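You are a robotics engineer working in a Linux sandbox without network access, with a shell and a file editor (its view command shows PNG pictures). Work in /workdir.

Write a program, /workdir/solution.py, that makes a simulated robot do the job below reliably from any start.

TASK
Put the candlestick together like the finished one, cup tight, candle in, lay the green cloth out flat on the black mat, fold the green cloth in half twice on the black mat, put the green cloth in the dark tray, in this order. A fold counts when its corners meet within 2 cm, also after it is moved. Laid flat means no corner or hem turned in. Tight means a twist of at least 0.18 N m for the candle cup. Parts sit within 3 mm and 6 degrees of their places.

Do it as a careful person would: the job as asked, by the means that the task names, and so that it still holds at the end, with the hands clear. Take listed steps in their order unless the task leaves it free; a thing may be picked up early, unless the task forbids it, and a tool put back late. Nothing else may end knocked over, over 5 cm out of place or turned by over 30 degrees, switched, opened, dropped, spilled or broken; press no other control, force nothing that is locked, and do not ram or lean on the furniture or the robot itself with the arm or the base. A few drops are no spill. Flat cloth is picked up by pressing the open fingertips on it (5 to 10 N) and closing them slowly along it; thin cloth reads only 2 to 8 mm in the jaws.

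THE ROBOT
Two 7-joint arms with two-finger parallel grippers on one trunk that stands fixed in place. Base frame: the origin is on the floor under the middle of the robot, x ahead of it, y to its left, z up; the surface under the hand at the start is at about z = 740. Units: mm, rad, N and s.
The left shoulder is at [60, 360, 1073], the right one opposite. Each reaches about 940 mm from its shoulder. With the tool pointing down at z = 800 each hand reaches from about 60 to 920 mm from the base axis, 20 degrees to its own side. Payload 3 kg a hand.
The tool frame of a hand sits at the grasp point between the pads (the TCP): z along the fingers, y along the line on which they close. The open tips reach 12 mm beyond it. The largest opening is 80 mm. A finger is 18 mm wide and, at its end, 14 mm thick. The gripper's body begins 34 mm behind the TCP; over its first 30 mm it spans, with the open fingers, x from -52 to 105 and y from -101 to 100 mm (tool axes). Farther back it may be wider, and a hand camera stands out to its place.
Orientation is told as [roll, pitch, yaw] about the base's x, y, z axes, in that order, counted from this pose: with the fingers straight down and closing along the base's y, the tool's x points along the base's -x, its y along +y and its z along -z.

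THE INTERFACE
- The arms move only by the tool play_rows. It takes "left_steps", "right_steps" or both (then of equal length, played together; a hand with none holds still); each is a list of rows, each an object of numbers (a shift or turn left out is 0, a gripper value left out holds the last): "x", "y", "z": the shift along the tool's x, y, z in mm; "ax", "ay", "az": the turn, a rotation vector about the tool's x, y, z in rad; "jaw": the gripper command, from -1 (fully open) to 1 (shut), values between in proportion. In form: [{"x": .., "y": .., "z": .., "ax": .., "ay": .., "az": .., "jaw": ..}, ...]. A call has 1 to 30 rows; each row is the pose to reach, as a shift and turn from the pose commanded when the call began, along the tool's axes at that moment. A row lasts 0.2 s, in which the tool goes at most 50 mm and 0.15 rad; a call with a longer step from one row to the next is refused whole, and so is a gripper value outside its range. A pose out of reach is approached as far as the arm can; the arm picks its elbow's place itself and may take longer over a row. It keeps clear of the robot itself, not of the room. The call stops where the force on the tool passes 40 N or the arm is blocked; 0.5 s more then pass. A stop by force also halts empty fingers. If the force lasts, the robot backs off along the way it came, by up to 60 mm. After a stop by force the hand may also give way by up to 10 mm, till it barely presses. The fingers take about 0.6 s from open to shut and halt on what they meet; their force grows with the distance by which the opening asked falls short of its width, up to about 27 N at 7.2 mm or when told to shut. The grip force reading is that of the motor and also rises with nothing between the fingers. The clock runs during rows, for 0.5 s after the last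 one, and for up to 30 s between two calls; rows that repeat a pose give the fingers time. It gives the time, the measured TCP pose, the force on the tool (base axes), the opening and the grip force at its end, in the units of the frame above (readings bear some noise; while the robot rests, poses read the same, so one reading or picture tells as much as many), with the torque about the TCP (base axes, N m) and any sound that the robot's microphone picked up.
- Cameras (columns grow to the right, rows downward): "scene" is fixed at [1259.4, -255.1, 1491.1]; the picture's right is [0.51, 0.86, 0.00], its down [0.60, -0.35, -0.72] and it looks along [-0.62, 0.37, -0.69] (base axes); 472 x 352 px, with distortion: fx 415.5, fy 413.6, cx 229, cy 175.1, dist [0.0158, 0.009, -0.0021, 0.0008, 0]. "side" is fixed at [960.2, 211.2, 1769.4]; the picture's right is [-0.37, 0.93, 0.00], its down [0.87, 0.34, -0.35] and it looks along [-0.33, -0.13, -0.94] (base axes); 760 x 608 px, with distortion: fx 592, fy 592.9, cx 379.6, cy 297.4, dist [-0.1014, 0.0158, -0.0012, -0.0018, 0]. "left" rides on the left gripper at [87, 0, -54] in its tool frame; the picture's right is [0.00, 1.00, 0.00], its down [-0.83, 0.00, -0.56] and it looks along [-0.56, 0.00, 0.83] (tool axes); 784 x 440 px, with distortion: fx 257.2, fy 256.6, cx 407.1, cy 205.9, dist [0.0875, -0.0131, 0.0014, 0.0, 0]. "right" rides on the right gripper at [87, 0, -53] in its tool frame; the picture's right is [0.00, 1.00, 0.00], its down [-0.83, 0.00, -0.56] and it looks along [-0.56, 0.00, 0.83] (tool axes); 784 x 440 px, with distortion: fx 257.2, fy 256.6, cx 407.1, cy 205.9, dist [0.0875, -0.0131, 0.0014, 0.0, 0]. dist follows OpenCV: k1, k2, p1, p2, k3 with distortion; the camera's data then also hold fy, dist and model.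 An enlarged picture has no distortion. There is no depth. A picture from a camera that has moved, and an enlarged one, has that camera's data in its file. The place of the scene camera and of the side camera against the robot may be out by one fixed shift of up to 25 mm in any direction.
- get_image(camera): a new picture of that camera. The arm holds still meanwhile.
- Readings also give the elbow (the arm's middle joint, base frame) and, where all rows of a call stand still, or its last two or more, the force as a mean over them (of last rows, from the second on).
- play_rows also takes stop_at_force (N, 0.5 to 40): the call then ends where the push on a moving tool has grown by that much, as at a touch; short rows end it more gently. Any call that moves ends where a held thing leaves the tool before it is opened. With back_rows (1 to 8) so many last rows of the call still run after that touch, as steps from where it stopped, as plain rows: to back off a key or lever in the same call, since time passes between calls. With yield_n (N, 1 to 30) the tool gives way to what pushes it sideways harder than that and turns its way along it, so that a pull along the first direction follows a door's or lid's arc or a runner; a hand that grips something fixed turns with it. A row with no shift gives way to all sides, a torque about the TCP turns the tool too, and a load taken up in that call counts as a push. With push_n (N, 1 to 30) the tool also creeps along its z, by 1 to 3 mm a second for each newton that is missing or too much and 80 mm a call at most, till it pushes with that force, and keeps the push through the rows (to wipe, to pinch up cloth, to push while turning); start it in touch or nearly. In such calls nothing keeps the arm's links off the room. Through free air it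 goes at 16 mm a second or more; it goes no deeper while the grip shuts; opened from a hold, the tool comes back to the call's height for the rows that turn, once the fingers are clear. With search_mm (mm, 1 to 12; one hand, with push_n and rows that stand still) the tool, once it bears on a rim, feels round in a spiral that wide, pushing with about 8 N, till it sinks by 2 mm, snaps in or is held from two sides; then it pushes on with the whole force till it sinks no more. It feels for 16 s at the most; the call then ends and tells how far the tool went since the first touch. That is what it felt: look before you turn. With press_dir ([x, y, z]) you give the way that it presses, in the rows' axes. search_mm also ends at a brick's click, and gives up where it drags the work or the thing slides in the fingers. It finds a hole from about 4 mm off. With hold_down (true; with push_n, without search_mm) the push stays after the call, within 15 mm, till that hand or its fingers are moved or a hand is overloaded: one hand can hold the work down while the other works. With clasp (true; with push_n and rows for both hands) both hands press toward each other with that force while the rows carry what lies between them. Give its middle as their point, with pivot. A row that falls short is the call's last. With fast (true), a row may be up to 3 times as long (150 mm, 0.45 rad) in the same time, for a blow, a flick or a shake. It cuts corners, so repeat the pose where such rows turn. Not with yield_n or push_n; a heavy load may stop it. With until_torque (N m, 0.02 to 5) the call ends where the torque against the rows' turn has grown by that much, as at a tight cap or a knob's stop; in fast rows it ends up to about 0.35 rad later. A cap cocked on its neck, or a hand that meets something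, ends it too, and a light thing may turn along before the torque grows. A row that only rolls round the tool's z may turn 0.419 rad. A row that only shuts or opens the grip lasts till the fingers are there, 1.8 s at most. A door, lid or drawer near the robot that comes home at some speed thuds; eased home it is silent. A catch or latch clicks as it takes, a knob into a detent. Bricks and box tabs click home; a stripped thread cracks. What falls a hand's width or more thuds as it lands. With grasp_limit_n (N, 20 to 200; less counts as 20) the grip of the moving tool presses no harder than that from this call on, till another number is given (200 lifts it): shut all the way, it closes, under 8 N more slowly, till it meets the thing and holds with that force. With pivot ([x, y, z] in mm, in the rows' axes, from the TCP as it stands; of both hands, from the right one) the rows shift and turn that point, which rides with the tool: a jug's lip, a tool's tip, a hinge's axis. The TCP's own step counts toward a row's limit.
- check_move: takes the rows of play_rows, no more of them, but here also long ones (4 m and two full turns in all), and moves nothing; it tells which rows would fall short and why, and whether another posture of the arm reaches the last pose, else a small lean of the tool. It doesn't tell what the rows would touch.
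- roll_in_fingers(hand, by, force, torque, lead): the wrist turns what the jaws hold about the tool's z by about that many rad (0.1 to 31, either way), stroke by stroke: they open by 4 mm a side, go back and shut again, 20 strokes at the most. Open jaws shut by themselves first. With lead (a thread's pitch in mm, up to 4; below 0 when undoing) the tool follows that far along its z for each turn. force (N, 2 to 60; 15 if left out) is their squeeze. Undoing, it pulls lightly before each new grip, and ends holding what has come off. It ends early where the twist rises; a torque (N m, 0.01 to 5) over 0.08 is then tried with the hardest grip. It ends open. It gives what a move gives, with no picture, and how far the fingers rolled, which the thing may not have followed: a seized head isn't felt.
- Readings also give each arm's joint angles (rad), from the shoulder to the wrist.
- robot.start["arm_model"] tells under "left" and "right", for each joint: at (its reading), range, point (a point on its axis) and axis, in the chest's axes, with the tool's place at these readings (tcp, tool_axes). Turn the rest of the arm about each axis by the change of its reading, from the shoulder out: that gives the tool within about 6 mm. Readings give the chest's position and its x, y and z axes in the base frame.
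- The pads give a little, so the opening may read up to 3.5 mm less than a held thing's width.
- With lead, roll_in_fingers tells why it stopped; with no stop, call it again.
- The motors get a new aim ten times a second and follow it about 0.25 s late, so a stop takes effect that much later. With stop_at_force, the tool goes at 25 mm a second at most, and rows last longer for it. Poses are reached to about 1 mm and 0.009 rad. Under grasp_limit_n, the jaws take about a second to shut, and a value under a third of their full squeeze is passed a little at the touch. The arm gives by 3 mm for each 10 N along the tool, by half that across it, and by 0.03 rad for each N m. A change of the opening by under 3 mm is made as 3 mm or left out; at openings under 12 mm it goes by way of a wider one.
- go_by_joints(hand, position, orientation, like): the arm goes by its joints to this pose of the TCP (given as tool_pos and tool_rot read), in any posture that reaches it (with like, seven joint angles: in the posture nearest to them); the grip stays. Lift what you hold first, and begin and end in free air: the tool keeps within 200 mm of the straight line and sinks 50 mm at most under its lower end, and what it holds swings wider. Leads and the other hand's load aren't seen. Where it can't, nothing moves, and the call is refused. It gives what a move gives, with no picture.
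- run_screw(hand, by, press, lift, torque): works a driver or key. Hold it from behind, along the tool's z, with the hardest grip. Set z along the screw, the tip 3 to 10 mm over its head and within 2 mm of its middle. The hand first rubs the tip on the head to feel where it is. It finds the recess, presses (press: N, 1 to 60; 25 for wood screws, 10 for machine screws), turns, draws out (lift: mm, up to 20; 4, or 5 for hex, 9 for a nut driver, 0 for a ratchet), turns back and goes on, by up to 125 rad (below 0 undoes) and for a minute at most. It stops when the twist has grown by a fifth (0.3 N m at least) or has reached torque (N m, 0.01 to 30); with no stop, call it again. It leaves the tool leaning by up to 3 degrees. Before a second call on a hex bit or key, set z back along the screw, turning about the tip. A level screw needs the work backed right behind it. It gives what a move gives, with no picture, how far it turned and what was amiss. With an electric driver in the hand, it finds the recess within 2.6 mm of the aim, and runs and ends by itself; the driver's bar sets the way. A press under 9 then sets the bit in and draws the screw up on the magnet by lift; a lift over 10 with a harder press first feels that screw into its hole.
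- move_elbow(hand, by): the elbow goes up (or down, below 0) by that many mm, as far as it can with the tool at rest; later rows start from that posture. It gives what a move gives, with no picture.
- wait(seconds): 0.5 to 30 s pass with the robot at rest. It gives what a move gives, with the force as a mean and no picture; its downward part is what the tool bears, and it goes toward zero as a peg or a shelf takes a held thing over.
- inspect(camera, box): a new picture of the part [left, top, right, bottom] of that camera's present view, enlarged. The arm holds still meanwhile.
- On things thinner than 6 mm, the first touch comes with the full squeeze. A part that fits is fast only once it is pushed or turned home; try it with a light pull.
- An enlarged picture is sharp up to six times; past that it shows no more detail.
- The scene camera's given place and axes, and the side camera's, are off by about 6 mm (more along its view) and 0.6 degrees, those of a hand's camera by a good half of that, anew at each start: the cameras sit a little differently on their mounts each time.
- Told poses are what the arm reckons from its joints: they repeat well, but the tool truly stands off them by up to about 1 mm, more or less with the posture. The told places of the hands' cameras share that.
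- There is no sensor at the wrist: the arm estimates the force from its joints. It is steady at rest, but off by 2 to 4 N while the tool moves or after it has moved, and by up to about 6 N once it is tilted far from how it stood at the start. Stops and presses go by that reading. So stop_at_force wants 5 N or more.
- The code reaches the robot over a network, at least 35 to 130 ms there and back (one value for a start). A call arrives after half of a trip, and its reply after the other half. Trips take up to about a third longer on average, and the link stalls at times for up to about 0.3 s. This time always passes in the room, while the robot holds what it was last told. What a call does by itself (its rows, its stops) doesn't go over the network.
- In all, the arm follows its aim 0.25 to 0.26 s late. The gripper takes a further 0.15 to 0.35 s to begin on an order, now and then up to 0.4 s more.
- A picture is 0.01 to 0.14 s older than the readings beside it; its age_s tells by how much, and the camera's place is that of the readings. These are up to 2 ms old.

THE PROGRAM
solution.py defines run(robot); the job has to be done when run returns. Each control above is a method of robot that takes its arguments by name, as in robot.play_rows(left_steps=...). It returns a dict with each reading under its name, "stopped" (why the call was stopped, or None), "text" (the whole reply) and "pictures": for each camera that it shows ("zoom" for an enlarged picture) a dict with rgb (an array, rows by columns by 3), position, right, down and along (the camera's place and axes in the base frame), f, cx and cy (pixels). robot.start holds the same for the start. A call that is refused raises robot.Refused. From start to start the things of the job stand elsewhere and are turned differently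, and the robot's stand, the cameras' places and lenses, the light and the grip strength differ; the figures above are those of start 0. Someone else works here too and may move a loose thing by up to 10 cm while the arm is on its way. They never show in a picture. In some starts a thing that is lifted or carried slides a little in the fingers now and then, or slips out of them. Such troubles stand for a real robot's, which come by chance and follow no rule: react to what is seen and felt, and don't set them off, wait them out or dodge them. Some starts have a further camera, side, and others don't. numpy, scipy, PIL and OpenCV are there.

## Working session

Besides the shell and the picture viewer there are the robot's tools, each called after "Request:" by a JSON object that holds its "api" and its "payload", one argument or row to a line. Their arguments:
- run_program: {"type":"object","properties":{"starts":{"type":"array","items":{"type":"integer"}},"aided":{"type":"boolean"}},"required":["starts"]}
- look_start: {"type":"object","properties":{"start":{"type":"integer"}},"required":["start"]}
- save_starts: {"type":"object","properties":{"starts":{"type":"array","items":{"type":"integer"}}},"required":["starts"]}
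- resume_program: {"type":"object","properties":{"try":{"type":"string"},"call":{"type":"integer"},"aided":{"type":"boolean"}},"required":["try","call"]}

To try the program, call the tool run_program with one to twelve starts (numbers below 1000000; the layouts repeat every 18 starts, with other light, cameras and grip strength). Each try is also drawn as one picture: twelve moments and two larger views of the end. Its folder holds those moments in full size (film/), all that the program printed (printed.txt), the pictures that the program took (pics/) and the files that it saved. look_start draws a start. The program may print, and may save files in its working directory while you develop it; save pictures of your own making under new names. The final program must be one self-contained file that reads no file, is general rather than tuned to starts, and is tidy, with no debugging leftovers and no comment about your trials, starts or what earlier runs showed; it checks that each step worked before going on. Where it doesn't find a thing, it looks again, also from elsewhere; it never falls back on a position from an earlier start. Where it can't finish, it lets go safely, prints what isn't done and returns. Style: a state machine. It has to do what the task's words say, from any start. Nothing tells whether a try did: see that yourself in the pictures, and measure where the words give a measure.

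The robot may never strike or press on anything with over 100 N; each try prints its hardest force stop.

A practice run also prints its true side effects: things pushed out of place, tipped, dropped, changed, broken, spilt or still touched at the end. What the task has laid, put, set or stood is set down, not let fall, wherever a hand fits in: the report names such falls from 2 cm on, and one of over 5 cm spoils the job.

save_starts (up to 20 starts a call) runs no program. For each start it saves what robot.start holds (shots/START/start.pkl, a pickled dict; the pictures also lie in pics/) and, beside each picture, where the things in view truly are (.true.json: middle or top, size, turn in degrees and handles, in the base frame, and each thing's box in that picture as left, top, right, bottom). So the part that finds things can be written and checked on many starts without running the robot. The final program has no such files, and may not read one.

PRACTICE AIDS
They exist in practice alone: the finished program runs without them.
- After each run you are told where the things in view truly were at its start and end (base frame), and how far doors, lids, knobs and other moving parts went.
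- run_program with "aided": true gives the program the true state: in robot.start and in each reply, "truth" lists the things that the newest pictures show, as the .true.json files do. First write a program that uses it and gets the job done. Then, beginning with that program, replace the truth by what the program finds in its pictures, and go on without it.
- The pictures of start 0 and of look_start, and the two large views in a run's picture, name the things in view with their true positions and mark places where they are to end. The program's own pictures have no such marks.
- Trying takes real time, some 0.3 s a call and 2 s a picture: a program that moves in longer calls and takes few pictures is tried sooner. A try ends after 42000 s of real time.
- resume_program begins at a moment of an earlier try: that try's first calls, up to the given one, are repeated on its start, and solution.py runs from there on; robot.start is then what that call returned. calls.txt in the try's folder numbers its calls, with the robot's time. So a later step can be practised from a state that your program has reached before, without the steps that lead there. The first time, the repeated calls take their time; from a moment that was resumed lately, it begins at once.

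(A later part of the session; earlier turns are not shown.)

```bash
cd /workdir; cat src/10_geometry.py src/50_bench.py
```

```text
# ---------------------------------------------------------------------------------------------------------------
# Poses and cameras
# ---------------------------------------------------------------------------------------------------------------

def norm(v):
    return float(np.linalg.norm(v))


def unit(v):
    return np.asarray(v, float) / max(norm(v), 1e-9)


def way(angle):
    return np.array([math.cos(angle), math.sin(angle)])


def angle_of(v):
    return math.atan2(v[1], v[0])


def wrap(angle, period=2 * math.pi):
    return (angle + period / 2) % period - period / 2


def left_of(v):
    return np.array([-v[1], v[0]])


def at(xy, z):
    """Points of the plane, put at a height."""
    xy = np.asarray(xy, float)[..., :2]
    return np.concatenate([xy, np.broadcast_to(np.asarray(z, float)[..., None], xy.shape[:-1] + (1,))], -1)


def lean_turn(lean):
    return Rotation.from_rotvec([lean[1], -lean[0], 0.0]).as_matrix()


class Pose:
    """A tool pose: the TCP, the yaw (not wrapped) and the lean, a level vector toward which the fingers point."""

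    def __init__(self, point, yaw=0.0, lean=(0.0, 0.0)):
        self.point = np.array(point, float)
        self.yaw = float(yaw)
        self.lean = np.array(lean, float)
        self.axes = lean_turn(self.lean) @ Rotation.from_euler("z", self.yaw).as_matrix() @ FINGERS_DOWN

    @classmethod
    def from_axes(cls, point, axes, yaw_near):
        lean = unit(axes[:2, 2]) * math.atan2(norm(axes[:2, 2]), -axes[2, 2])
        upright = lean_turn(lean).T @ axes @ FINGERS_DOWN
        return cls(point, yaw_near + wrap(angle_of(upright[:2, 0]) - yaw_near), lean)

    def to(self, point):
        return Pose(point, self.yaw, self.lean)

    def moved(self, shift):
        return self.to(self.point + shift)

    def at_height(self, z):
        return self.to(at(self.point, z))

    def turned(self, angle):
        return Pose(self.point, self.yaw + angle, self.lean)

    def swung(self, angle):
        """Turned about the vertical, lean and all."""
        return Pose(self.point, self.yaw + angle, norm(self.lean) * way(angle_of(self.lean) + angle))

    def blend(self, other, share):
        pairs = ((self.point, other.point), (self.yaw, other.yaw), (self.lean, other.lean))
        return Pose(*(a + share * (b - a) for a, b in pairs))

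    def angle_to(self, other):
        return abs(other.yaw - self.yaw) + norm(other.lean - self.lean)

    def place(self, points):
        """Tool coordinates to base coordinates."""
        return self.point + np.asarray(points) @ self.axes.T


def heading(hand, point):
    return angle_of(np.asarray(point)[:2] - SHOULDER[hand][:2])


def wrist_of(hand, pose):
    along = pose.axes[:, 2]
    back = pose.point - WRIST_BACK * along
    home = SHOULDER[hand] - back
    return back + WRIST_ASIDE * unit(home - (home @ along) * along)


def reach_left(hand, pose):
    """How much farther the arm could stretch in this pose."""
    return ARM_SPAN - norm(wrist_of(hand, pose) - SHOULDER[hand])


def yaw_allowed(hand, pose):
    low, high = YAW_RANGE[hand]
    return low <= pose.yaw - heading(hand, pose.point) <= high


def drawn_in(hand, pose, spare=4.0):
    """The pose, moved level toward the shoulder as far as the reach demands."""
    inward = at(-3.0 * way(heading(hand, pose.point)), 0.0)
    nearer = (pose.moved(count * inward) for count in range(100))
    return next((pose for pose in nearer if reach_left(hand, pose) >= spare), pose)


def within_reach(hand, point, yaw, spare=8.0, most=0.7):
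    """The pose at this point that leans outward no more than the reach demands, or None."""
    for tilt in np.arange(0.0, most + 1e-6, 0.025):
        pose = Pose(point, yaw, tilt * way(heading(hand, point)))
        if reach_left(hand, pose) >= spare:
            return pose
    return None


class View:
    """A picture with the camera that took it."""

    def __init__(self, picture, camera):
        self.camera = camera
        self.rgb = np.ascontiguousarray(picture["rgb"], np.uint8)
        self.told_position = np.array(picture["position"], float)
        told = np.array([picture["right"], picture["down"], picture["along"]], float).T
        self.told_axes = Rotation.from_matrix(told).as_matrix()
        self.focal = np.array([picture["f"], picture.get("fy", picture["f"])], float)
        self.middle = np.array([picture["cx"], picture["cy"]], float)
        self.dist = np.array(picture.get("dist", np.zeros(5)), float)
        self.size = np.array(self.rgb.shape[1::-1])
        self.hidden = np.zeros(self.rgb.shape[:2], np.uint8)
        self.correct(np.zeros(6))

    def hsv(self):
        """Hue (degrees, red in the middle of -60 to 300), saturation and value of each pixel."""
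        smooth = cv2.GaussianBlur(self.rgb.astype(np.float32) / 255, (0, 0), 0.8)
        hue, saturation, value = cv2.split(cv2.cvtColor(smooth, cv2.COLOR_RGB2HSV))
        return (hue + 60) % 360 - 60, saturation, value

    def tint(self):
        """Green over red, blue over green and the green itself, each as a share of the table top's."""
        red, green, blue = cv2.split(cv2.GaussianBlur(self.rgb.astype(np.float32), (0, 0), 0.7) + 2.0)
        maps = green / red, blue / green, green
        wood = (np.abs(maps[0] - 0.86) < 0.1) & (np.abs(maps[1] - 0.76) < 0.14) & (red > 60)
        usual = [np.median(values[wood]) for values in maps] if wood.mean() > 0.05 else (0.86, 0.76, 120.0)
        return tuple(values / level for values, level in zip(maps, usual))

    def paint(self, mask, points, value=1):
        """Draw a convex solid into a mask of this picture."""
        pixels = self.project(points)
        pixels = pixels[pixels[:, 0] > -1e4]
        if len(pixels) > 2:
            cv2.fillConvexPoly(mask, cv2.convexHull(np.round(pixels * 16).astype(np.int32)), value, shift=4)
        return mask

    def correct(self, error):
        """Allow for the camera's seat on its mount: a shift and a turn, in the camera's axes."""
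        self.position = self.told_position + self.told_axes @ error[:3]
        self.axes = self.told_axes @ Rotation.from_rotvec(error[3:]).as_matrix()
        return self

    def project(self, points):
        """Pixels of points; those behind or far beside the camera land outside the picture."""
        local = (np.asarray(points, float) - self.position) @ self.axes
        depth = np.maximum(local[..., 2], 1e-3)
        x, y = local[..., 0] / depth, local[..., 1] / depth
        r2 = x * x + y * y
        k1, k2, p1, p2, k3 = self.dist
        gain = 1 + r2 * (k1 + r2 * (k2 + r2 * k3))
        bent = np.stack([x * gain + 2 * p1 * x * y + p2 * (r2 + 2 * x * x),
                         y * gain + p1 * (r2 + 2 * y * y) + 2 * p2 * x * y], -1)
        return np.where((r2 < 4.0)[..., None], bent * self.focal + self.middle, -1e4)

    def sees(self, points, border=2.0):
        """Which points lie in the picture and not behind a hand."""
        pixels = self.project(points)
        inside = np.all((pixels >= border) & (pixels <= self.size - 1 - border), -1)
        index = np.clip(pixels, 0, self.size - 1).astype(int)
        return inside & (self.hidden[index[..., 1], index[..., 0]] == 0)

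    def on_plane(self, pixels, z):
        """Where the rays through these pixels meet the level plane at z."""
        flat = (np.asarray(pixels, float).reshape(-1, 1, 2) - self.middle) / self.focal
        flat = cv2.undistortPoints(flat, np.eye(3), self.dist).reshape(-1, 2)
        rays = at(flat, 1.0) @ self.axes.T
        return self.position + rays * ((z - self.position[2]) / np.minimum(rays[:, 2], -1e-3))[:, None]

    def sample(self, points, image=None):
        """The picture's values (or those of a map made from it) at a 2-D array of points."""
        pixels = self.project(points).astype(np.float32)
        image = self.rgb if image is None else np.asarray(image, np.float32)
        return cv2.remap(image, pixels[..., 0], pixels[..., 1], cv2.INTER_LINEAR)


class Grid:
    """A patch of the table as an array: rows along x, columns along y."""

    def __init__(self, low, high, cell):
        self.low, self.cell = np.array(low, float), cell
        steps = [np.arange(a, b, cell) for a, b in zip(low, high)]
        self.xy = np.stack(np.meshgrid(*steps, indexing="ij"), -1)
        self.shape = self.xy.shape[:2]

    def lookup(self, array, points, outside=0):
        index = np.round((np.asarray(points)[..., :2] - self.low) / self.cell).astype(int)
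        inside = np.all((index >= 0) & (index < self.shape), -1)
        index = np.clip(index, 0, np.array(self.shape) - 1)
        return np.where(inside, array[index[..., 0], index[..., 1]], outside)

    def outline(self, mask):
        """The points round the largest patch of a mask, anticlockwise from above."""
        contours, _ = cv2.findContours(mask.astype(np.uint8), cv2.RETR_EXTERNAL, cv2.CHAIN_APPROX_NONE)
        contour = max(contours, key=cv2.contourArea)[:, 0, ::-1].astype(np.float32)
        turning = 1 if cv2.contourArea(contour, oriented=True) > 0 else -1
        return self.low + contour[::turning].astype(float) * self.cell


@dataclass
class Rectangle:
    """A level rectangle whose first axis is the one nearest to the base's x."""
    centre: np.ndarray
    size: np.ndarray
    yaw: float

    @classmethod
    def around(cls, points):
        centre, size, degrees = cv2.minAreaRect(np.asarray(points, np.float32))
        yaw = wrap(math.radians(degrees), math.pi / 2)
        swapped = abs(wrap(math.radians(degrees) - yaw, math.pi)) > 1.0
        return cls(np.array(centre), np.array(size[::-1] if swapped else size), yaw)

    @property
    def axes(self):
        return np.array([way(self.yaw), left_of(way(self.yaw))])

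    def place(self, local):
        return self.centre + np.asarray(local, float) @ self.axes

    def local(self, points):
        return (np.asarray(points, float)[..., :2] - self.centre) @ self.axes.T

    def corners(self):
        """Near right, far right, far left, near left."""
        return self.place(np.array([[-1, -1], [1, -1], [1, 1], [-1, 1]]) * self.size / 2)

    def outside(self, points):
        """How far points lie outside (below 0: inside)."""
        return np.max(np.abs(self.local(points)) - self.size / 2, -1)


def box_corners(x, y, z):
    return np.array(list(itertools.product(x, y, z)), float)


def hand_solids(opening):
    """A hand as convex solids, each given by its corners in the tool frame; the fingers come first."""
    half = opening / 2
    finger = np.r_[box_corners((-10, 10), (half, half + 14), (-8, TIP)),
                   box_corners((-11, 11), (half + 4, half + 29), (-34, -24))]
    ring = np.array([way(angle) for angle in np.linspace(0, 2 * math.pi, 10, endpoint=False)])
    return [finger, finger * [1, -1, 1],
            box_corners((-22, 22), (-101, 101), (-100, -34)),
            box_corners((-52, -22), (-16, 16), (-78, -43)),
            box_corners((72, 105), (-15, 15), (-78, -44)),
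            box_corners((22, 80), (-8, 8), (-100, -72)),
            box_corners((-25, 25), (0, 92), (-145, -110)),
            np.r_[at(46 * ring, -100), at(55 * ring, -210)]]


@functools.cache
def hand_skin(opening):
    """Points all over each solid of a hand."""
    return [filled(corners, 9.0) for corners in hand_solids(opening)]


def filled(corners, spacing):
    """Points all over a convex solid."""
    hull = ConvexHull(corners)
    points = [corners]
    for a, b, c in corners[hull.simplices]:
        count = math.ceil(max(norm(b - a), norm(c - a), norm(c - b)) / spacing)
        shares = np.array([(i, j) for i in range(count + 1) for j in range(count + 1 - i)]) / count
        points.append(a + shares @ np.array([b - a, c - a]))
    points = np.concatenate(points)
    return points[np.unique(np.round(points / (0.7 * spacing)), axis=0, return_index=True)[1]]


# ---------------------------------------------------------------------------------------------------------------
# Keeping clear of things
# ---------------------------------------------------------------------------------------------------------------

def hand_points(pose, opening, solids=slice(None)):
    return pose.place(np.concatenate(hand_skin(4 * math.ceil(opening / 4))[solids]))


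def forearm_points(hand, pose):
    """The underside of the wrist and of the forearm, with the elbow up."""
    wrist = wrist_of(hand, pose)
    span = min(norm(wrist - SHOULDER[hand]), ARM_SPAN)
    line = unit(wrist - SHOULDER[hand])
    along = (UPPER_ARM ** 2 - FOREARM ** 2 + span ** 2) / (2 * span)
    elbow = SHOULDER[hand] + along * line + math.sqrt(max(UPPER_ARM ** 2 - along ** 2, 0)) * unit(UP - line[2] * line)
    spine = np.r_[np.linspace(pose.point - WRIST_BACK * pose.axes[:, 2], wrist, 5), np.linspace(wrist, elbow, 16)]
    aside = at(left_of(unit(line[:2])), 0.0)
    rib = np.array([88.0 * math.cos(a) * aside - 64.0 * math.sin(a) * UP for a in np.linspace(0, math.pi, 11)])
    return (spine[:, None] + rib).reshape(-1, 3)


def gap_between_hands(poses, opening):
    left, right = (hand_points(poses[hand], opening)[::2] for hand in HANDS)
    return min(float(KDTree(left).query(right, distance_upper_bound=60.0)[0].min()), 60.0)


class Bench:
    """What is known of the table, and how the hands get about above it."""

    CRUISE = 320.0  # over the table: above all that stands within reach

    def __init__(self, robot):
        self.arms = Arms(robot)
        self.table_z = TABLE_GUESS
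        self.mat = self.tray = None
        self.grid = Grid((400, -750), (1150, 850), 5.0)
        self.top = np.ones(self.grid.shape, bool)  # where the table is
        self.heights = np.zeros(self.grid.shape)  # of the things that are not to be moved
        self.padded = []  # the same and the tray's rim, with ever wider margins
        self.standing = {}  # the job's things, each as upright cylinders: (place, radius, height)

    @property
    def mat_z(self):
        return self.table_z + MAT_THICKNESS

    def spot(self, place):
        """The point of the table top, the mat or the tray's floor at a place."""
        if self.tray.outside(place) < 0:
            return at(place, self.table_z + TRAY_FLOOR)
        return at(place, self.mat_z if self.mat.outside(place) < 0 else self.table_z)

    def room(self, points, ignore=()):
        """The least distance from these points to the things on the table, up to 30 mm."""
        height = points[:, 2] - self.table_z
        least = 30.0
        for margin, heights in self.padded:
            if np.any(height < self.grid.lookup(heights, points, -99.0)):
                least = margin - 5.0
                break
        for name, cylinders in self.standing.items():
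            for place, radius, top in () if name in ignore else cylinders:
                aside, above = np.linalg.norm(points[:, :2] - place, axis=1) - radius, height - top
                distance = np.hypot(np.maximum(aside, 0), np.maximum(above, 0)) + np.minimum(np.maximum(aside, above), 0)
                least = min(least, float(distance.min()))
        return least

    def note_tray(self, tray):
        self.tray, outside = tray, tray.outside(self.grid.xy)
        heights = np.where((outside < 2.5) & (outside > -7.5), TRAY_RIM, self.heights)
        self.padded = [(margin, np.where(tall > 0, tall + margin, -99.0)) for margin in (0.0, 5.0, 10.0, 20.0, 30.0)
                       for tall in [cv2.dilate(heights, disc(margin / self.grid.cell))]]

    def room_for(self, hand, pose, opening, ignore=()):
        return self.room(np.r_[hand_points(pose, opening), forearm_points(hand, pose)], ignore)

    def free_places(self, radius, wish, enough, ignore=()):
        """Places on the bare table for a round thing, best first: with enough room round it, and near a wish."""
        bare = self.top & (self.padded[0][1] < 0) & (self.mat.outside(self.grid.xy) > 0)
        room = (ndimage.distance_transform_edt(bare) - 0.5) * self.grid.cell
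        for name, cylinders in self.standing.items():
            for place, wide, _ in () if name in ignore else cylinders:
                room = np.minimum(room, np.linalg.norm(self.grid.xy - place, axis=-1) - wide)
        places, room = self.grid.xy[room > radius + 4.0], room[room > radius + 4.0] - radius
        return places[np.argsort(0.05 * np.linalg.norm(places - wish, axis=1) - np.minimum(room, enough))]

    def resting(self, pose, opening, z, hover=0.0):
        """The pose raised or lowered till the fingertips hover over a plane, the rest of the hand clear of it."""
        tips = hand_points(pose, opening, slice(2))[:, 2].min() - z - hover
        body = hand_points(pose, opening, slice(2, None))[:, 2].min() - z - 6.0
        return pose.moved(-UP * min(tips, body))

    def aloft(self, hand, point, yaw):
        pose = within_reach(hand, at(point, self.table_z + self.CRUISE), yaw, most=1.0)
        if pose is None:
            raise Setback("a place is out of reach")
        return pose

    def rise(self, *hands):
        """Straight up to cruising height."""
        low = [hand for hand in hands if self.arms.aim[hand].point[2] < self.table_z + self.CRUISE - 15.0]
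        paths = {}
        for hand in low:
            here = self.arms.aim[hand]
            top = here.at_height(self.table_z + self.CRUISE)
            paths[hand] = [drawn_in(hand, here.blend(top, 0.4)), drawn_in(hand, top, 10.0)]
        if paths:
            self.arms.follow(paths, step=44.0)

    def parking(self, hand, yaw=None):
        side = 310.0 if hand == "left" else -390.0
        middle = 90.0 if self.mat is None else self.mat.centre[1]
        return Pose((530.0, middle + side, self.table_z + self.CRUISE), self.arms.aim[hand].yaw if yaw is None else yaw)

    def park(self, *hands):
        self.rise(*hands)
        away = [hand for hand in hands if norm(self.arms.aim[hand].point - self.parking(hand).point) > 20.0]
        paths = {}
        for hand in away:
            spot = self.parking(hand)
            low, high = heading(hand, spot.point) + np.array(YAW_RANGE[hand])
            paths[hand] = [self.parking(hand, np.clip(spot.yaw, low, high))]
        if paths:
            self.arms.follow(paths, step=44.0)

    def cruise(self, hand, pose, **options):
        """Up, and across to a pose at cruising height; wide turns are made on the spot, where they go faster."""
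        self.rise(hand)
        here = self.arms.aim[hand]
        turn = pose.yaw - here.yaw
        on_the_way = max(norm(pose.point - here.point) / 44.0 * Arms.TURN_PER_ROW - norm(pose.lean - here.lean), 0.3)
        first = here.turned(turn - math.copysign(on_the_way, turn))
        path = [first, pose] if abs(turn) > on_the_way + 0.5 and yaw_allowed(hand, first) else [pose]
        if self.arms.move(hand, *path, step=44.0, **options):
            raise Setback("the " + hand + " hand was stopped on its way")

    def overhead(self, hand, point, height=400.0):
        """The pose from which the hand's camera looks straight down on a point."""
        for lean in np.arange(0.4, 0.75, 0.05):
            pose = Pose(np.zeros(3), math.pi if hand == "right" else -math.pi, (lean, 0.0))
            pose = pose.to(at(point, self.table_z + height) - pose.place([87.0, 0.0, -54.0]))
            if reach_left(hand, pose) > 8.0:
                return pose
        return self.overhead(hand, point - 20.0 * way(heading(hand, point)), height)

    def looks_from(self, hand, poses):
        self.park(*(other for other in HANDS if other != hand))
        views = []
        for pose in poses:
            self.cruise(hand, pose, width=80.0)
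            views.append(self.arms.look(hand))
        return views

    def look_beside_mat(self, shift):
        """Views from all round of the table on the right of the mat."""
        middle = self.mat.centre + shift
        poses = [self.aloft("right", middle + offset, yaw) for offset, yaw in
                 (((-10, -150), -1.2), ((-130, -130), 0.0), ((-130, -360), 0.0), ((-90, -650), 1.4))]
        return self.looks_from("right", poses + [self.overhead("right", middle + [30, -310], 385.0)])

    def find_mat(self):
        views = [self.arms.look(hand) for hand in HANDS]
        for hand, yaw in itertools.product(HANDS, (0.0, -0.9, 0.9)):
            self.mat = find_mat(views, self.table_z)
            if self.mat:
                return views
            views += self.looks_from(hand, [self.parking(hand, yaw)])
        raise Setback("the black mat is not to be seen")

    def touch_mat(self, views):
        """Feel the table's height, on a part of the mat that is in plain view."""
        arms, grid = self.arms, self.grid
        bare = seen_as(lambda view: black(view) & ~cloth_pixels(view), views, grid, self.mat_z)
        room = grid.cell * ndimage.distance_transform_edt(bare & (self.mat.outside(grid.xy) < 0))
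        merit = np.minimum(room, 40.0) - 0.02 * np.linalg.norm(grid.xy - self.mat.place([-140.0, -40.0]), axis=-1)
        spot = grid.xy[np.unravel_index(np.argmax(merit), grid.shape)]
        touching = Pose(at(spot, self.mat_z + TIP), -1.1)
        self.cruise("right", self.aloft("right", spot, touching.yaw), width=0.0)
        arms.move("right", touching.moved(UP * 25.0))
        stopped = arms.move("right", touching.moved(-UP * 20.0), step=3.0, stop_at_force=8.0)
        felt = arms.pose("right").point[2] - TIP - MAT_THICKNESS
        self.rise("right")
        if not stopped:
            raise Setback("the table was not felt")
        self.table_z = felt

    def survey(self, shift):
        """Find the mat, the tray and all that stands about, and how the cameras sit.  Gives the parts' stances."""
        self.rise(*HANDS)
        views = self.find_mat()
        middle = self.mat.centre + shift
        views += self.looks_from("left", [self.overhead("left", middle + [-15, 40]),
                                          self.aloft("left", middle + [-150, 300], 0.0)])
        self.park("left")
        self.touch_mat(views)
        beside = self.look_beside_mat(shift)
        views += beside + self.looks_from("right", [self.overhead("right", middle + [-15, -20]),
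                                                    self.aloft("right", middle + [-20, -170], 1.57)])
        self.mat, self.arms.camera_error = fit_mat_and_cameras(views, self.mat, self.table_z)
        tray = find_tray(views, self.table_z)
        if tray is None:
            raise Setback("the dark tray is not to be seen")
        self.top, heights = map_table(views, self.mat, self.grid, self.table_z)
        parts = find_parts(beside, PARTS, self.table_z)
        for part, stance in parts.items():
            heights[np.linalg.norm(self.grid.xy - stance.place, axis=-1) < part.radius + 16.0] = 0.0
        heights[tray.outside(self.grid.xy) < 15.0] = 0.0
        self.heights = np.where(heights > 180.0, 280.0, heights)
        self.note_tray(tray)
        return parts

    def check_tray(self):
        """See from where the left hand is whether the tray is still in its place, and follow it if not."""
        seen = find_tray([self.arms.look("left")], self.table_z)
        if seen is None or norm(seen.centre - self.tray.centre) > 15.0:
            above = self.overhead("left", (seen or self.tray).centre)
            self.note_tray(find_tray(self.looks_from("left", [above]), self.table_z) or self.tray)
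```

```bash
cd /workdir; cat src/30_table.py; cat dev/cloth4.py dev/res.py dev/r23.py
```

```text
# ---------------------------------------------------------------------------------------------------------------
# Seeing the table: colours, the mat, the tray and the cloth
# ---------------------------------------------------------------------------------------------------------------

def green(view):
    hue, saturation, value = view.hsv
    return (hue > 100) & (hue < 178) & (saturation > 0.2) & (saturation * value > 0.03)


def black(view):
    _, saturation, value = view.hsv
    return (saturation * value < 0.06) & (value < 0.36)


def brown(view):
    green_share, blue_share, _ = view.tint
    return closed((green_share < 1.0) & (blue_share > 1.15 * green_share), 2)


def disc(radius):
    size = 2 * int(round(radius)) + 1
    return cv2.getStructuringElement(cv2.MORPH_ELLIPSE, (size, size))


def opened(mask, radius):
    return cv2.morphologyEx(mask.astype(np.uint8), cv2.MORPH_OPEN, disc(radius)) > 0


def closed(mask, radius):
    return cv2.morphologyEx(mask.astype(np.uint8), cv2.MORPH_CLOSE, disc(radius)) > 0


def grown(mask, radius):
    return cv2.dilate(mask.astype(np.uint8), disc(radius)) > 0


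def patches(mask):
    """The connected patches of a mask, largest first."""
    count, labels, stats, _ = cv2.connectedComponentsWithStats(mask.astype(np.uint8))
    return [labels == k for k in sorted(range(1, count), key=lambda k: -stats[k, cv2.CC_STAT_AREA])[:40]]


def seen_as(colour, views, grid, z):
    """The cells of a level plane that have this colour in most of the views that show them."""
    points = at(grid.xy, z)
    shown = np.array([view.sees(points) for view in views])
    votes = np.array([view.sample(points, colour(view)) for view in views])
    return (votes * shown).sum(0) > 0.5 * shown.sum(0)


def cloth_pixels(view):
    """Green, with the white stripes that lie between or beside it."""
    hue, saturation, value = view.hsv
    body = opened(green(view), 1)
    reach = view.focal[0] * 16.0 / (view.position[2] - TABLE_GUESS)
    gap = cv2.distanceTransform((~body).astype(np.uint8), cv2.DIST_L2, 3)
    mat_level = value[black(view) & (gap > reach) & (gap < 3 * reach)]
    bright = value > 1.6 * (np.median(mat_level) if len(mat_level) > 50 else 0.2)
    stripes = bright & ((saturation < 0.17) | ((hue > 55) & (hue < 190))) & (gap < reach)
    return closed(body | stripes, max(1, reach / 8)) & (view.hidden == 0)


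def find_mat(views, table_z):
    """The large black square, roughly; None if no view shows it."""
    grid = Grid((350, -700), (1250, 700), 3.0)
    dark = seen_as(lambda view: black(view) | cloth_pixels(view), views, grid, table_z + MAT_THICKNESS)
    for patch in patches(opened(ndimage.binary_fill_holes(dark), 8)):
        mat = Rectangle.around(grid.xy[patch])
        if 250 < mat.size.min() and mat.size.max() < 520 and patch.sum() * grid.cell ** 2 > 0.8 * mat.size.prod():
            return mat
    return None


def mat_edge_pixels(view, mat, table_z, reach):
    """Pixels on the mat's edges, each with the number of its edge and the height of the rim that shows."""
    found = []
    offsets = np.linspace(-reach - 3, reach + 3, 61)
    corners = mat.corners()
    for edge in range(4):
        start, end = corners[edge], corners[(edge + 1) % 4]
        outward = -left_of(unit(end - start))
        z = table_z + (0.0 if (view.position[:2] - start) @ outward > 0 else MAT_THICKNESS)
        feet = start + np.linspace(0.04, 0.96, 24)[:, None] * (end - start)
        points = at(feet[:, None] + offsets[:, None] * outward, z)
        levels = ndimage.uniform_filter1d(view.sample(points, view.rgb[..., 0]), 3, axis=1)
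        for line, level, shown in zip(points, levels, view.sees(points, 6).all(1)):
            inside, outside = level[:6].mean(), level[-6:].mean()
            bright = level > (inside + outside) / 2
            steps = np.flatnonzero(np.diff(bright))
            if shown and inside < 85 and outside > 1.7 * inside and len(steps) == 1:
                k = steps[0]
                share = ((inside + outside) / 2 - level[k]) / (level[k + 1] - level[k])
                found.append((*view.project(line[k] + share * (line[k + 1] - line[k])), edge, z))
    return np.array(found).reshape(-1, 4)


def fit_mat_and_cameras(views, mat, table_z):
    """The mat's edges must coincide in all views: that tells how each hand's camera sits on its mount."""
    spread = np.array([3.0, 3.0, 3.0, 0.006, 0.006, 0.006])

    def unpack(x):
        return Rectangle(x[:2], x[2:4], x[4] / 200), {hand: x[5 + 6 * k:11 + 6 * k] * spread
                                                      for k, hand in enumerate(HANDS)}

    def misses(x, marks):
        rectangle, errors = unpack(x)
        parts = [0.3 * x[5:]]
        for view, mark in zip(views, marks):
            if len(mark):
                local = rectangle.local(view.correct(errors[view.camera]).on_plane(mark[:, :2], mark[:, 3]))
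                edge = mark[:, 2].astype(int)
                axis, sign = (edge + 1) % 2, np.array([-1, 1, 1, -1])[edge]
                parts.append(sign * local[np.arange(len(edge)), axis] - rectangle.size[axis] / 2)
        return np.concatenate(parts)

    x = np.r_[mat.centre, mat.size, mat.yaw * 200, np.zeros(12)]
    for reach in (16.0, 6.0, 3.0):
        marks = [mat_edge_pixels(view, unpack(x)[0], table_z, reach) for view in views]
        x = least_squares(misses, x, args=(marks,), loss="soft_l1", f_scale=0.4).x
        rest = misses(x, marks)[12:]
    mat, errors = unpack(x)
    for view in views:
        view.correct(errors[view.camera])
    if len(rest) < 100 or np.median(np.abs(rest)) > 1.0:
        raise Setback("the mat's edges do not agree between the pictures")
    return mat, errors


def find_tray(views, table_z):
    """The rim of the dark tray, or None.  Only steep views count, for its floor shines in the others."""
    grid = Grid((450, -700), (1150, 800), 2.5)
    points = at(grid.xy, table_z + TRAY_RIM)
    shown = np.array([view.sees(points) & (np.linalg.norm(grid.xy - view.position[:2], axis=-1) < 480.0)
                      for view in views])
    votes = np.array([view.sample(points, brown(view)) > 0.5 for view in views]) & shown
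    dark = ndimage.binary_fill_holes(votes.sum(0) > 0.7 * shown.sum(0))
    for patch in patches(opened(dark, 10)):
        tray = Rectangle.around(grid.xy[patch])
        if 190 < tray.size.min() and tray.size.max() < 260 and patch.sum() * grid.cell ** 2 > 0.9 * tray.size.prod():
            return tray
    return None


def map_table(views, mat, grid, table_z):
    """Where the table is, and how high things may stand on it: all space is solid that no view looks through."""
    bare = []
    for view in views:
        green_share, blue_share, _ = view.tint
        wood = (np.abs(green_share - 1.0) < 0.09) & (blue_share > 0.86) & (blue_share < 1.3)
        mask = view.paint(wood.astype(np.uint8), at(grid.xy[mat.outside(grid.xy) < 3.0], table_z))
        bare.append(opened(mask | cloth_pixels(view), 2) & (view.hidden == 0))

    def looked_through(points):
        pixels = [np.clip(view.project(points), 0, view.size - 1).round().astype(int) for view in views]
        return sum(view.sees(points) & mask[spots[..., 1], spots[..., 0]]
                   for view, mask, spots in zip(views, bare, pixels))

    free = looked_through(at(grid.xy, table_z))
    wood = patches(opened(free > 1, 2))[0]
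    hull = cv2.convexHull(np.argwhere(wood)[:, ::-1].astype(np.int32))
    columns = np.flatnonzero(wood.any(0))
    fronts = grid.xy[wood.argmax(0)[columns], columns]
    slope, start = siegelslopes(*fronts.T)
    top = (cv2.fillConvexPoly(np.zeros(grid.shape, np.uint8), hull, 1) > 0) & (grid.xy @ [1.0, -slope] >= start)
    solid, heights = opened(top & (free == 0), 1), np.zeros(grid.shape)
    for height in np.arange(10.0, 290.0, 10.0):
        heights[solid] = height
        solid[solid] = looked_through(at(grid.xy[solid], table_z + height)) == 0
    return top, heights


@dataclass
class Tip:
    """A point of the cloth's outline that is worth a pinch."""
    point: np.ndarray
    inward: np.ndarray
    sides: np.ndarray  # the ways in which the outline leaves it
    likeness: float  # how well it looks like one of the cloth's own corners, up to 1


class Shape:
    """The cloth from above."""

    @classmethod
    def seen_in(cls, view, z, around):
        """The cloth near a place, or None."""
        grid = Grid(around - 330, around + 330, 1.0)
        found = patches(opened(closed(view.sample(at(grid.xy, z), cloth_pixels(view)) > 0.5, 2), 1.5))
        return cls(view, z, grid, found[0]) if found and found[0].sum() > 3000 else None

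    def __init__(self, view, z, grid, mask):
        self.grid, points = grid, at(grid.xy, z)
        self.mask = ndimage.binary_fill_holes(mask)
        self.shown = view.sees(points)
        self.outline = self.grid.outline(self.mask)
        self.area = float(self.mask.sum())
        self.centre = self.grid.xy[self.mask].mean(0)
        colour = view.sample(points).astype(float) + 1
        paleness = colour[..., 0] / colour[..., 1]
        self.stripes = self.mask & (paleness > (np.percentile(paleness[self.mask], 35) + 1) / 2)

    @property
    def whole(self):
        return bool(self.shown[grown(self.mask, 3)].all())

    def covers(self, points):
        return self.grid.lookup(self.mask, points, False)

    def corners(self):
        """The outline's points nearest to the corners of the rectangle round it."""
        return [self.outline[np.argmin(np.linalg.norm(self.outline - corner, axis=1))]
                for corner in Rectangle.around(self.outline).corners()]

    def meeting_points(self):
        """Taken as four-sided: where its edges would meet, and how far the cloth stays short of each such point."""
        frame, points, gaps = Rectangle.around(self.outline), [], []
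        local = frame.local(self.outline)
        for signs in SQUARE[:, :2]:
            inset = frame.size / 2 - local * signs
            edges = []
            for along, across in (inset.T, inset.T[::-1]):
                on_edge = (along > 35.0) & (along < 110.0) & (across < 35.0)
                edges.append(np.polyfit(along[on_edge], across[on_edge], 1) if on_edge.sum() > 10 else np.zeros(2))
            (slope, start), (other_slope, other_start) = edges
            meeting = np.linalg.lstsq([[-slope, 1.0], [1.0, -other_slope]], [start, other_start], rcond=None)[0]
            points.append(frame.place((frame.size / 2 - meeting) * signs))
            gaps.append((inset - meeting).sum(1).min() / math.sqrt(2))
        return np.array(points), np.array(gaps)

    def misfit(self, size):
        """By how many mm the outline departs from a rectangle of this size, in its sides, corners or area."""
        points, gaps = self.meeting_points()
        sides = np.linalg.norm(points - np.roll(points, -1, 0), axis=1)
        return max(np.abs(sides - np.tile(size, 2)).max(), 1.6 * gaps.max(),
                   1.5 * abs(self.area - math.prod(size)) / sum(size))

    def tips(self, bluntest=2.45):
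        ring = ndimage.gaussian_filter1d(self.outline, 1.5, axis=0, mode="wrap")
        back, ahead = np.roll(ring, 22, 0) - ring, np.roll(ring, -22, 0) - ring
        angles = np.arctan2(ahead[:, 0] * back[:, 1] - ahead[:, 1] * back[:, 0], (back * ahead).sum(1)) % (2 * math.pi)
        sharpest = ndimage.minimum_filter1d(angles, 25, mode="wrap")
        tips = []
        for k in np.flatnonzero((angles == sharpest) & (angles < bluntest)):
            around = np.roll(self.outline, 50 - k, 0)[:101]
            if self.grid.lookup(self.shown, around[50] + 8 * box_corners((-1, 1), (-1, 1), (0,))[:, :2]).all():
                near = around[40:61]
                point = near[np.argmin(near @ (unit(back[k]) + unit(ahead[k])))]
                sides = np.array([unit(around[80:92].mean(0) - around[55:62].mean(0)),
                                  unit(around[9:21].mean(0) - around[39:46].mean(0))])
                tips.append(Tip(point, unit(sides.sum(0)), sides, self.corner_likeness(point, sides)))
        return tips

    def hem_ends(self, tip):
        """How far the outline runs straight on from a tip: a point near the end of each long run."""
        ring = np.roll(self.outline, -np.argmin(np.linalg.norm(self.outline - tip.point, axis=1)), 0) - tip.point
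        ends = []
        for turning in (1, -1):
            run = ring[::turning]
            straight = [k for k in range(40, min(len(run) // 2, 330), 4) if norm(run[k]) < CLOTH_SIDE
                        and np.abs(run[:k] @ left_of(unit(run[k]))).max() < 8.0]
            if straight and norm(run[straight[-1]]) > 175.0:
                along = unit(run[straight[-1]])
                for back in (30.0, 70.0):
                    point = tip.point + run[np.argmin(np.abs(run[:straight[-1]] @ along - norm(run[straight[-1]]) + back))]
                    ends.append(Tip(point, turning * left_of(along), np.array([along, -along]), 0.0))
        return ends

    def weave(self, point):
        """The direction of the threads near a point, up to a quarter turn."""
        slopes = np.gradient(ndimage.gaussian_filter(self.stripes.astype(float), 2.0))
        slope = slopes[0] + 1j * slopes[1]
        weight = np.exp(-((self.grid.xy - point) ** 2).sum(-1) / 35.0 ** 2) * ~grown(~self.mask, 4)
        return float(np.angle((weight * slope ** 4 / (np.abs(slope) ** 2 + 1e-9)).sum()) / 4)

    def corner_likeness(self, point, sides):
        """A true corner is square, and the stripes run along one of its hems at their proper distances."""
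        along, across = np.meshgrid(np.arange(4.0, 46.0, 2.0), np.arange(1.0, 66.0, 1.0))
        best = 0.0
        for first, second in (sides, sides[::-1]):
            for slant in np.linspace(-0.2, 0.2, 5):
                spots = point + along[..., None] * first + (across + slant * along)[..., None] * second
                inside = self.covers(spots)
                seen = self.grid.lookup(self.stripes, spots, False)
                for start, scale in itertools.product((0.0, STRIPE_WIDTH), (0.86, 0.93, 1.0, 1.06)):
                    due = (across / scale + start) % STRIPE_PITCH < STRIPE_WIDTH
                    due &= inside & (across > 1.5 * start)
                    overlap = 2 * (seen & due).sum() / (seen.sum() + due.sum() + 1)
                    best = max(best, overlap * min(1.0, inside.mean() + 0.1))
        return best * math.exp(-(sides[0] @ sides[1] / 0.55) ** 2)


import json
_cams={}; _n=[0]
def peek(spy,b,label,point,size=260.,cam='scene'):
    lens=View(spy.start['pictures'][cam],cam); px=lens.project(np.array(point,float)+size/2*box_corners((-1,1),(-1,1),(-.7,.7)))
    lo,hi=px.min(0),px.max(0); sz=lens.size*np.clip(np.max((hi-lo)/lens.size),1/6,.95); c=np.clip((lo+hi-sz)/2,0,lens.size-sz)
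    im=np.ascontiguousarray(spy.inspect(camera=cam,box=[int(v) for v in np.r_[c,c+sz]])['pictures']['zoom']['rgb'][:,:,::-1])
    _n[0]+=1; cv2.putText(im,label,(4,45),0,0.8,(0,255,255),2); cv2.imwrite(f'snap_{_n[0]:03d}.png',im)
    log('PEEK',json.dumps(dict(n=_n[0],label=label,shot=_shots[0],hands={h:[*b.arms.pose(h).point.round(1),b.arms.width(h)] for h in HANDS},corners=spy.truth.get('green cloth',{}).get('own_corners'))))
def cloth_job(robot,vary,budget,peek_in=('fold_first','fold_second','stow')):
    k=which(robot); spy,job=watched(robot); b=job.bench; w=job.cloth; attempt=job.attempt; now=['']; passes=[0]
    def survey():
        quick_survey(b); b.cruise('right',Pose((700,b.mat.centre[1]-260,1060),0.3)); b.arms.look('right')
        clear_foot(b,spy,np.array(spy.truth['candlestick foot']['centre'][:2])); job.steps_done=1
        return State.JUDGE_OPEN_CLOTH
    job.survey=survey; b.check_tray=lambda:None
    for n in ('carry','close_on'):
        def g(*a,f=getattr(w,n),n=n,**kw):
            r=f(*a,**kw)
            if now[0] in peek_in:
                p=np.mean([b.arms.aim[h].point for h in a[0]],0); low=p[2]<830
                peek(spy,b,now[0][-3:]+' '+n,p-([40,0,20] if low else [0,0,70]),260.+60*(len(a[0])>1))
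            return r
        setattr(w,n,g)
    def again(state):
        now[0]=state.name.lower()
        if state in(State.SURVEY,State.UNFOLD): log('V',json.dumps(vary(job,k,passes[0]))); passes[0]+=1
        new=attempt(state); rt=_time.time()-_T0
        if new is State.END and job.steps_done==4:
            log('JOB DONE',spy.clock); job.near_misses=0; new=State.UNFOLD
        if new is State.SPREAD and rt>budget or new is State.UNFOLD and rt>budget-900: return State.END
        return new
    job.attempt=again; job.let_go=lambda:None; job.steps_done=1
    try: job.run()
    except Exception: log(_tb.format_exc()); print(_tb.format_exc()[-300:])
def vary(job,k,n):
    w=job.cloth; w.CORNER_INSET=[14.,38.,50.][k%3]; w.STROKE=[0.,25.][(k//3+n)%2]; job.SLACK=(14.,22.,30.)
    return dict(inset=w.CORNER_INSET,stroke=w.STROKE)
def run(robot): cloth_job(robot,vary,4600)
def restore(robot):
    t=min(STATES,key=lambda t:abs(t-robot.start['clock'])); spec,c,E=STATES[t]; c=np.array(c); log('STATE',spec,robot.start['clock'])
    spy=Spy(robot); r=spy.wait(seconds=0.5); pics={h:spy.get_image(camera=h)['pictures'][h] for h in HANDS}; spy.start=dict(r,pictures=pics)
    b=Bench(spy); watch_cloth(spy); w=ClothWork(b); b.mat=Rectangle(c,np.array([360.,360]),0.); b.arms.camera_error={h:np.array(e) for h,e in E.items()}
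    b.tray=Rectangle(c+[-5,310],np.array([225.,225]),0); b.note_tray(b.tray); b.top=b.grid.xy[...,0]>545
    return spec,spy,b,w
def corners(spy): return np.array(spy.truth['green cloth']['own_corners'])
def report(spy,label):
    c=corners(spy); D=lambda n:max(norm((a-b)[:n]) for a,b in itertools.combinations(c,2))
    print(label,f'D2 {D(2):.0f} D3 {D(3):.0f}',str((c-[0,0,742]).astype(int).tolist()).replace(' ',''))
_n=[0]
def snap(b,hand,point,size,name=''):
    v=b.arms.zoom(hand,np.array(point,float)+size/2*box_corners((-1,1),(-1,1),(-1,1))); _n[0]+=1
    im=np.ascontiguousarray(v.rgb[:,:,::-1]); 
    if v.axes[2,1]>0: im=np.ascontiguousarray(im[::-1,::-1])
    cv2.putText(im,name,(4,22),0,0.8,(0,255,255),2); cv2.imwrite(f'snap_{_n[0]:02d}.png',im)
def side_pose(cam,target,hand='right'):
    """tool pose with the camera at cam, looking about level at target (camera on the side away from the target, fingers leaning toward it)"""
    d=np.array(target,float)-cam; a=angle_of(d); pitch=math.atan2(-d[2],norm(d[:2])); lean=max(0.,math.pi/2-pitch-0.594-0.25)
    lo=heading(hand,cam)+YAW_RANGE[hand][0]; p=Pose(np.zeros(3),lo+(a-lo)%(2*math.pi),lean*way(a)); return p.to(np.array(cam,float)-p.place([87.,0,-54]))
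def peek(spy,b,label,point,size=260.,cams=('scene',)):
    for cam in cams:
        if cam not in spy.r.start.get('pictures',{}) and cam not in _cams: 
            try: _cams[cam]=spy.get_image(camera=cam)['pictures'][cam]
            except spy.Refused: continue
        lens=View(_cams.get(cam) or spy.r.start['pictures'][cam],cam); px=lens.project(np.array(point,float)+size/2*box_corners((-1,1),(-1,1),(-.7,.7)))
        lo,hi=px.min(0),px.max(0); sz=lens.size*np.clip(np.max((hi-lo)/lens.size),1/6,.95); c=np.clip((lo+hi-sz)/2,0,lens.size-sz)
        im=np.ascontiguousarray(spy.inspect(camera=cam,box=[int(v) for v in np.r_[c,c+sz]])['pictures']['zoom']['rgb'][:,:,::-1])
        _n[0]+=1; cv2.putText(im,label,(4,22),0,0.8,(0,255,255),2); cv2.imwrite(f'snap_{_n[0]:02d}.png',im)
    report(spy,label+f" w{b.arms.width('left'):.1f},{b.arms.width('right'):.1f}")
_cams={}
def pair(b,centre,z,angle,span,leans):
    """hands span apart; angle = direction from the right hand to the left; cameras outward, leaning apart"""
    d=way(angle)
    return {'left':Pose(at(centre+d*span/2,z),angle-math.pi,-leans[0]*d),'right':Pose(at(centre-d*span/2,z),angle,leans[1]*d)}
def squeeze(b,h,pose,opening,press,lift=12.,**opt):
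    a=b.arms; a.move(h,pose.moved(UP*6),step=10.); sh=[0]*4+[.25,.5,1]
    a.play({h:[a.aim[h]]*7},{h:[(1-x)*opening for x in sh]},push_n=press,grasp_limit_n=200.,**opt); a.jaws(0.,h); a.move(h,pose.moved(UP*lift),step=6.)
def peeking(spy,b,w,names=('carry','close_on')):
    for n in names:
        def g(*a,f=getattr(w,n),n=n,**k):
            r=f(*a,**k); peek(spy,b,n,b.arms.aim['left'].point-[0,40,20],260.); return r
        setattr(w,n,g)

def explore(b,w,middle):
    a=b.arms; away=way(0.0); table={}
    b.park('left','right'); w.LEANS=dict(left=.3,right=.3); p=w.astride(middle,away,80.)
    b.cruise('right',b.aloft('right',p['right'].point,0.)); a.move('right',p['right'])
    b.cruise('left',Pose(at(p['left'].point+[0,220,0],1060),-math.pi)); a.move('left',Pose(p['left'].point+[0,220,10],-math.pi))
    log('joints',a.reading['left_joint angles'],a.reading['right_joint angles'])
    for L in (0.,.1,.2,.3):
        for R in (.15,.3,.42,.55):
            w.LEANS=dict(left=L,right=R); s=''
            for more in ([(middle[0],middle[1],4.)],[(665,85,4.)],[(665,-60,150.)],[(665,135,18.)],[(665,180,18.)]):
                lines=[w.astride(np.array([more[0][0],85.]),away,60.)]+[w.astride(np.array([x,y]),away,z) for x,y,z in more]
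                if min(reach_left(h,l[h]) for l in lines for h in HANDS)<-8: s+='r'; continue
                log('ASK',L,R,more); s+='Y' if a.can_follow({h:[l[h] for l in lines] for h in HANDS}) else '.'
            table[L,R]=s
    print(table); return table
def run(robot):
    spec,spy,b,w=restore(robot); a=b.arms
    s=w.look('left',b.mat.centre+[-60,0],360.); report(spy,'strip')
    t=explore(b,w,np.mean(s.corners(),0))
    ok=[(max(k)+0.3*sum(k),k) for k,v in t.items() if v[:4]=='YYYY']
    if not ok: return
    k=min(ok)[1]; w.LEANS=dict(left=k[0],right=k[1]); print('use',k); b.park('left')
    for n in ('carry','close_on','open_hands'):
        def g(*x,f=getattr(w,n),n=n,**k):
            r=f(*x,**k); peek(spy,b,n,np.mean([a.aim[h].point for h in x[0]],0)-[0,0,30],300.); return r
        setattr(w,n,g)
    try:
        w.fold_second(s)
        s=w.look('left',b.mat.centre+[-70,-10],280.); report(spy,f'packet m{s.misfit((152,152)):.0f}')
        w.stow(s); s=w.look('left',b.tray.centre,280.); report(spy,f'tray m{s.misfit((152,152)):.0f}')
    except Exception: print(_tb.format_exc()[-400:])
```

```bash
cd /workdir; cat tools/peek.py; cat dev/dbg.py; ls; ls tries 2>/dev/null | tail -30; sed -n 1,60p tools/meas.py
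```

```text
import sys,glob,json,numpy as np
np.set_printoptions(suppress=True,precision=0,linewidth=220)
run=sys.argv[1]; ks=[int(k) for k in sys.argv[2:]]
for k in ks:
    d=f'/workdir/runs/{run}_start{k}'; print('==',k)
    for l in open(d+'/log.txt'):
        if l.startswith('V '): print(l.strip())
        if l.startswith('PEEK'):
            m=json.loads(l[5:]); c=np.array(m['corners'] or np.zeros((4,3))); c[:,2]-=742
            print(m['n'],m['label'],'L',np.array(m['hands']['left'][:3]),round(m['hands']['left'][3],1),'R',round(m['hands']['right'][3],1),' '.join(str(x) for x in c))
        if l.startswith('MEAS'):
            m=json.loads(l[5:])
            if m['folds']>0 or (m['open'] or 0)>0.9:
                c=np.array(m['corners'] or np.zeros((4,3))); c[:,2]-=742
                print('   MEAS',m['label'],m['shot'],'misfit',m['misfit'],' '.join(str(x) for x in c))
_shots=[0]
def top_picture(spy,view,shape,label,z):
    t=spy.truth.get('green cloth',{}); L=CLOTH_SIDE
    log(label,'area',round(shape.area/L/L,2),'truth',t.get('own_corners'),t.get('lies_open')); r=Rectangle.around(shape.outline); log('RECT',_shots[0]+1,spy.n,r.centre,r.size,round(r.yaw,2),round(shape.area/r.size.prod(),3),'top',t.get('top_z'))
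    im=np.ascontiguousarray(view.sample(at(shape.grid.xy,z)))
    px=lambda p:tuple(int(q) for q in (np.asarray(p)[:2]-shape.grid.low)[::-1])
    tips=shape.tips()
    for p in tips: cv2.circle(im,px(p.point),7,(255,0,0))
    for p in t.get('own_corners',[]): cv2.drawMarker(im,px(p),(255,0,255),cv2.MARKER_TILTED_CROSS,7)
    im=np.ascontiguousarray(im[::-1,::-1][110:-110,110:-110])
    for p in tips:
        if p.likeness>0.4: u,v=px(p.point); cv2.putText(im,f'{p.likeness*10:.0f}',(549-u+6,549-v+6),0,0.6,(255,255,0),2)
    cv2.putText(im,f"{label} {shape.area/L/L:.2f} {t.get('lies_open')} #{spy.n}",(3,20),0,0.7,(255,255,0),2)
    _shots[0]+=1; cv2.imwrite(f'top_{_shots[0]:02d}.png',im[:,:,::-1])
def watch_cloth(spy):
    init=Shape.__init__
    def keep(self,view,z,*a): self.view=view; self.z=z; init(self,view,z,*a)
    Shape.__init__=keep
    def wrapm(name,after):
        f=getattr(ClothWork,name)
        def g(self,*a,**k):
            log('>',name,*[x for x in a if isinstance(x,(str,float))]); r=f(self,*a,**k); after(self,a,r); return r
        setattr(ClothWork,name,g)
    wrapm('look',lambda s,a,r: (top_picture(spy,r.view,r,getattr(s,'label',''),r.z),setattr(s,'label','again')))
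    wrapm('pinch',lambda s,a,r: log('pinched',{h:(s.arms.width(h),g.pose.point[:2],g.inward,round(g.pose.yaw,1)) for h,g in a[0].items()}))
    wrapm('stretch',lambda s,a,r: log('span',round(r)))
    wrapm('close_on',lambda s,a,r: log('closed',{h:(s.arms.width(h),s.arms.reading[h+'_gripper_force']) for h in a[0]}))
def quick_survey(b):
    a=b.arms
    views=[a.view(a.reading['pictures'][h],h) for h in HANDS]
    b.mat=find_mat(views,b.table_z); c=b.mat.centre
    b.park('left','right')
    for p in [b.overhead('left',c+[-15,20]),Pose(at(c+[-60,230],1060),-1.57)]:
        b.cruise('left',p); views.append(a.look('left'))
    b.park('left')
    for p in [Pose(at(c+[-130,-130],1060),0),Pose(at(c+[-20,-170],1060),1.57),b.overhead('right',c+[-15,-20])]:
        b.cruise('right',p); views.append(a.look('right'))
    b.mat,a.camera_error=fit_mat_and_cameras(views,b.mat,b.table_z)
    log('mat',b.mat,{h:np.r_[e[:3],e[3:]*1000] for h,e in a.camera_error.items()})
    b.note_tray(Rectangle(c+[-5,310],np.array([225.,225]),0)); b.top=b.grid.xy[...,0]>560
def clear_foot(b,spy,foot):
    a=b.arms; S=np.array([612.,b.mat.centre[1]-435]); y=0.3
    b.cruise('right',Pose(at(foot,1060),y),width=30); a.move('right',Pose(at(foot,866),y)); a.jaws(0,'right')
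    a.move('right',Pose(at(foot,1000),y),Pose(at(S,1000),y),Pose(at(S,872),y),step=30); a.move('right',Pose(at(S,866),y),step=3); a.jaws(40,'right'); b.rise('right')
    b.standing['foot']=[(S,46,26),(S,4,141)]
def side_shot(spy,b,name,pts):
    a=b.arms; b.park('right'); p=np.mean(pts,0)
    b.cruise('left',Pose(at(p+[-215,0],1060),-math.pi,(0.45,0)),width=80); a.move('left',Pose(at(p+[-125,0],810),-math.pi,(0.45,0)))
    v=a.zoom('left',np.r_[at(pts,740),at(pts,790)]); cv2.imwrite(f'side_{name}.png',v.rgb[:,:,::-1]); b.rise('left')
dev
pics
runs
shots
solution.py
src
start0
tools
view
import sys,glob,json,itertools,numpy as np
np.set_printoptions(suppress=True,precision=0,linewidth=200)
def load(run):
    out={}
    for d in sorted(glob.glob(f'/workdir/runs/{run}_start*'),key=lambda d:int(d.split('start')[-1])):
        ev=[]
        for l in open(d+'/log.txt'):
            if l.startswith('MEAS'): m=json.loads(l[5:]); m['dir']=d; ev.append(m)
            elif l.startswith('SETBACK'): ev.append(l.strip())
        out[int(d.split('start')[-1])]=ev
    return out
def D(c,n=3): return max(np.linalg.norm((a-b)[:n]) for a,b in itertools.combinations(c,2))
def pairs(c):
    o=np.argsort(c[:,1]); return c[o[0]]-c[o[1]],c[o[2]]-c[o[3]]
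def brief(m):
    if isinstance(m,str): return '!'+m.split()[1][:6]+':'+m.split()[4][:5]
    c=np.array(m['corners'] or np.zeros((4,3))); l=m['label'][:2] if not m['label'].startswith('fold') else 'F'+str(m['folds'])
    if m['folds']==0:
        s=np.linalg.norm(c-np.roll(c,-1,0),axis=1).min()
        return f"{l}{(m['open'] or 0)*100:.0f}"+(f"(m{m['misfit']:.0f} s{s:.0f})" if (m['open'] or 0)>0.9 else '')
    if m['folds']==1: a,b=pairs(c); return f"[{l} m{m['misfit']:.0f} {np.linalg.norm(a):.0f},{np.linalg.norm(b):.0f}]"
    return f"<{l} m{m['misfit']:.0f} D{D(c,2):.0f}/{D(c):.0f}>"
if __name__=='__main__':
    for k,ev in load(sys.argv[1]).items():
        ev=[e for e in ev if not isinstance(e,str) or e.split()[1] in('spread','smooth','fold_first','fold_second','stow','unfold','put_cloth_down') or 'judge' in e]
        if ev: print(k,' '.join(map(brief,ev)).replace(' un','\n     un'))
def residuals(c):
    """each true corner's distance from the square fitted to the best three"""
    I=np.array([[-1,-1],[1,-1],[1,1],[-1,1.]])*146; best=None
    for S in (I,I[::-1]):
        for drop in range(4):
            k=[i for i in range(4) if i!=drop]; a=S[k]-S[k].mean(0); b=c[k,:2]-c[k,:2].mean(0)
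            th=np.arctan2((a[:,0]*b[:,1]-a[:,1]*b[:,0]).sum(),(a*b).sum()); R=np.array([[np.cos(th),-np.sin(th)],[np.sin(th),np.cos(th)]])
            r=np.linalg.norm((S-S[k].mean(0))@R.T+c[k,:2].mean(0)-c[:,:2],axis=1)
            if best is None or r[k].sum()<best[0]: best=(r[k].sum(),r)
    return best[1]
def by_place(m):
    """(corner number, residual, height, gap) for NR FR FL NL"""
    c=np.array(m['corners']); r=residuals(c); out=[]
    for p,g in zip(m['pts'],m['gaps']):
        i=int(np.argmin(np.linalg.norm(c[:,:2]-p,axis=1))); out.append((i,r[i],c[i,2]-742,g))
    return out
```

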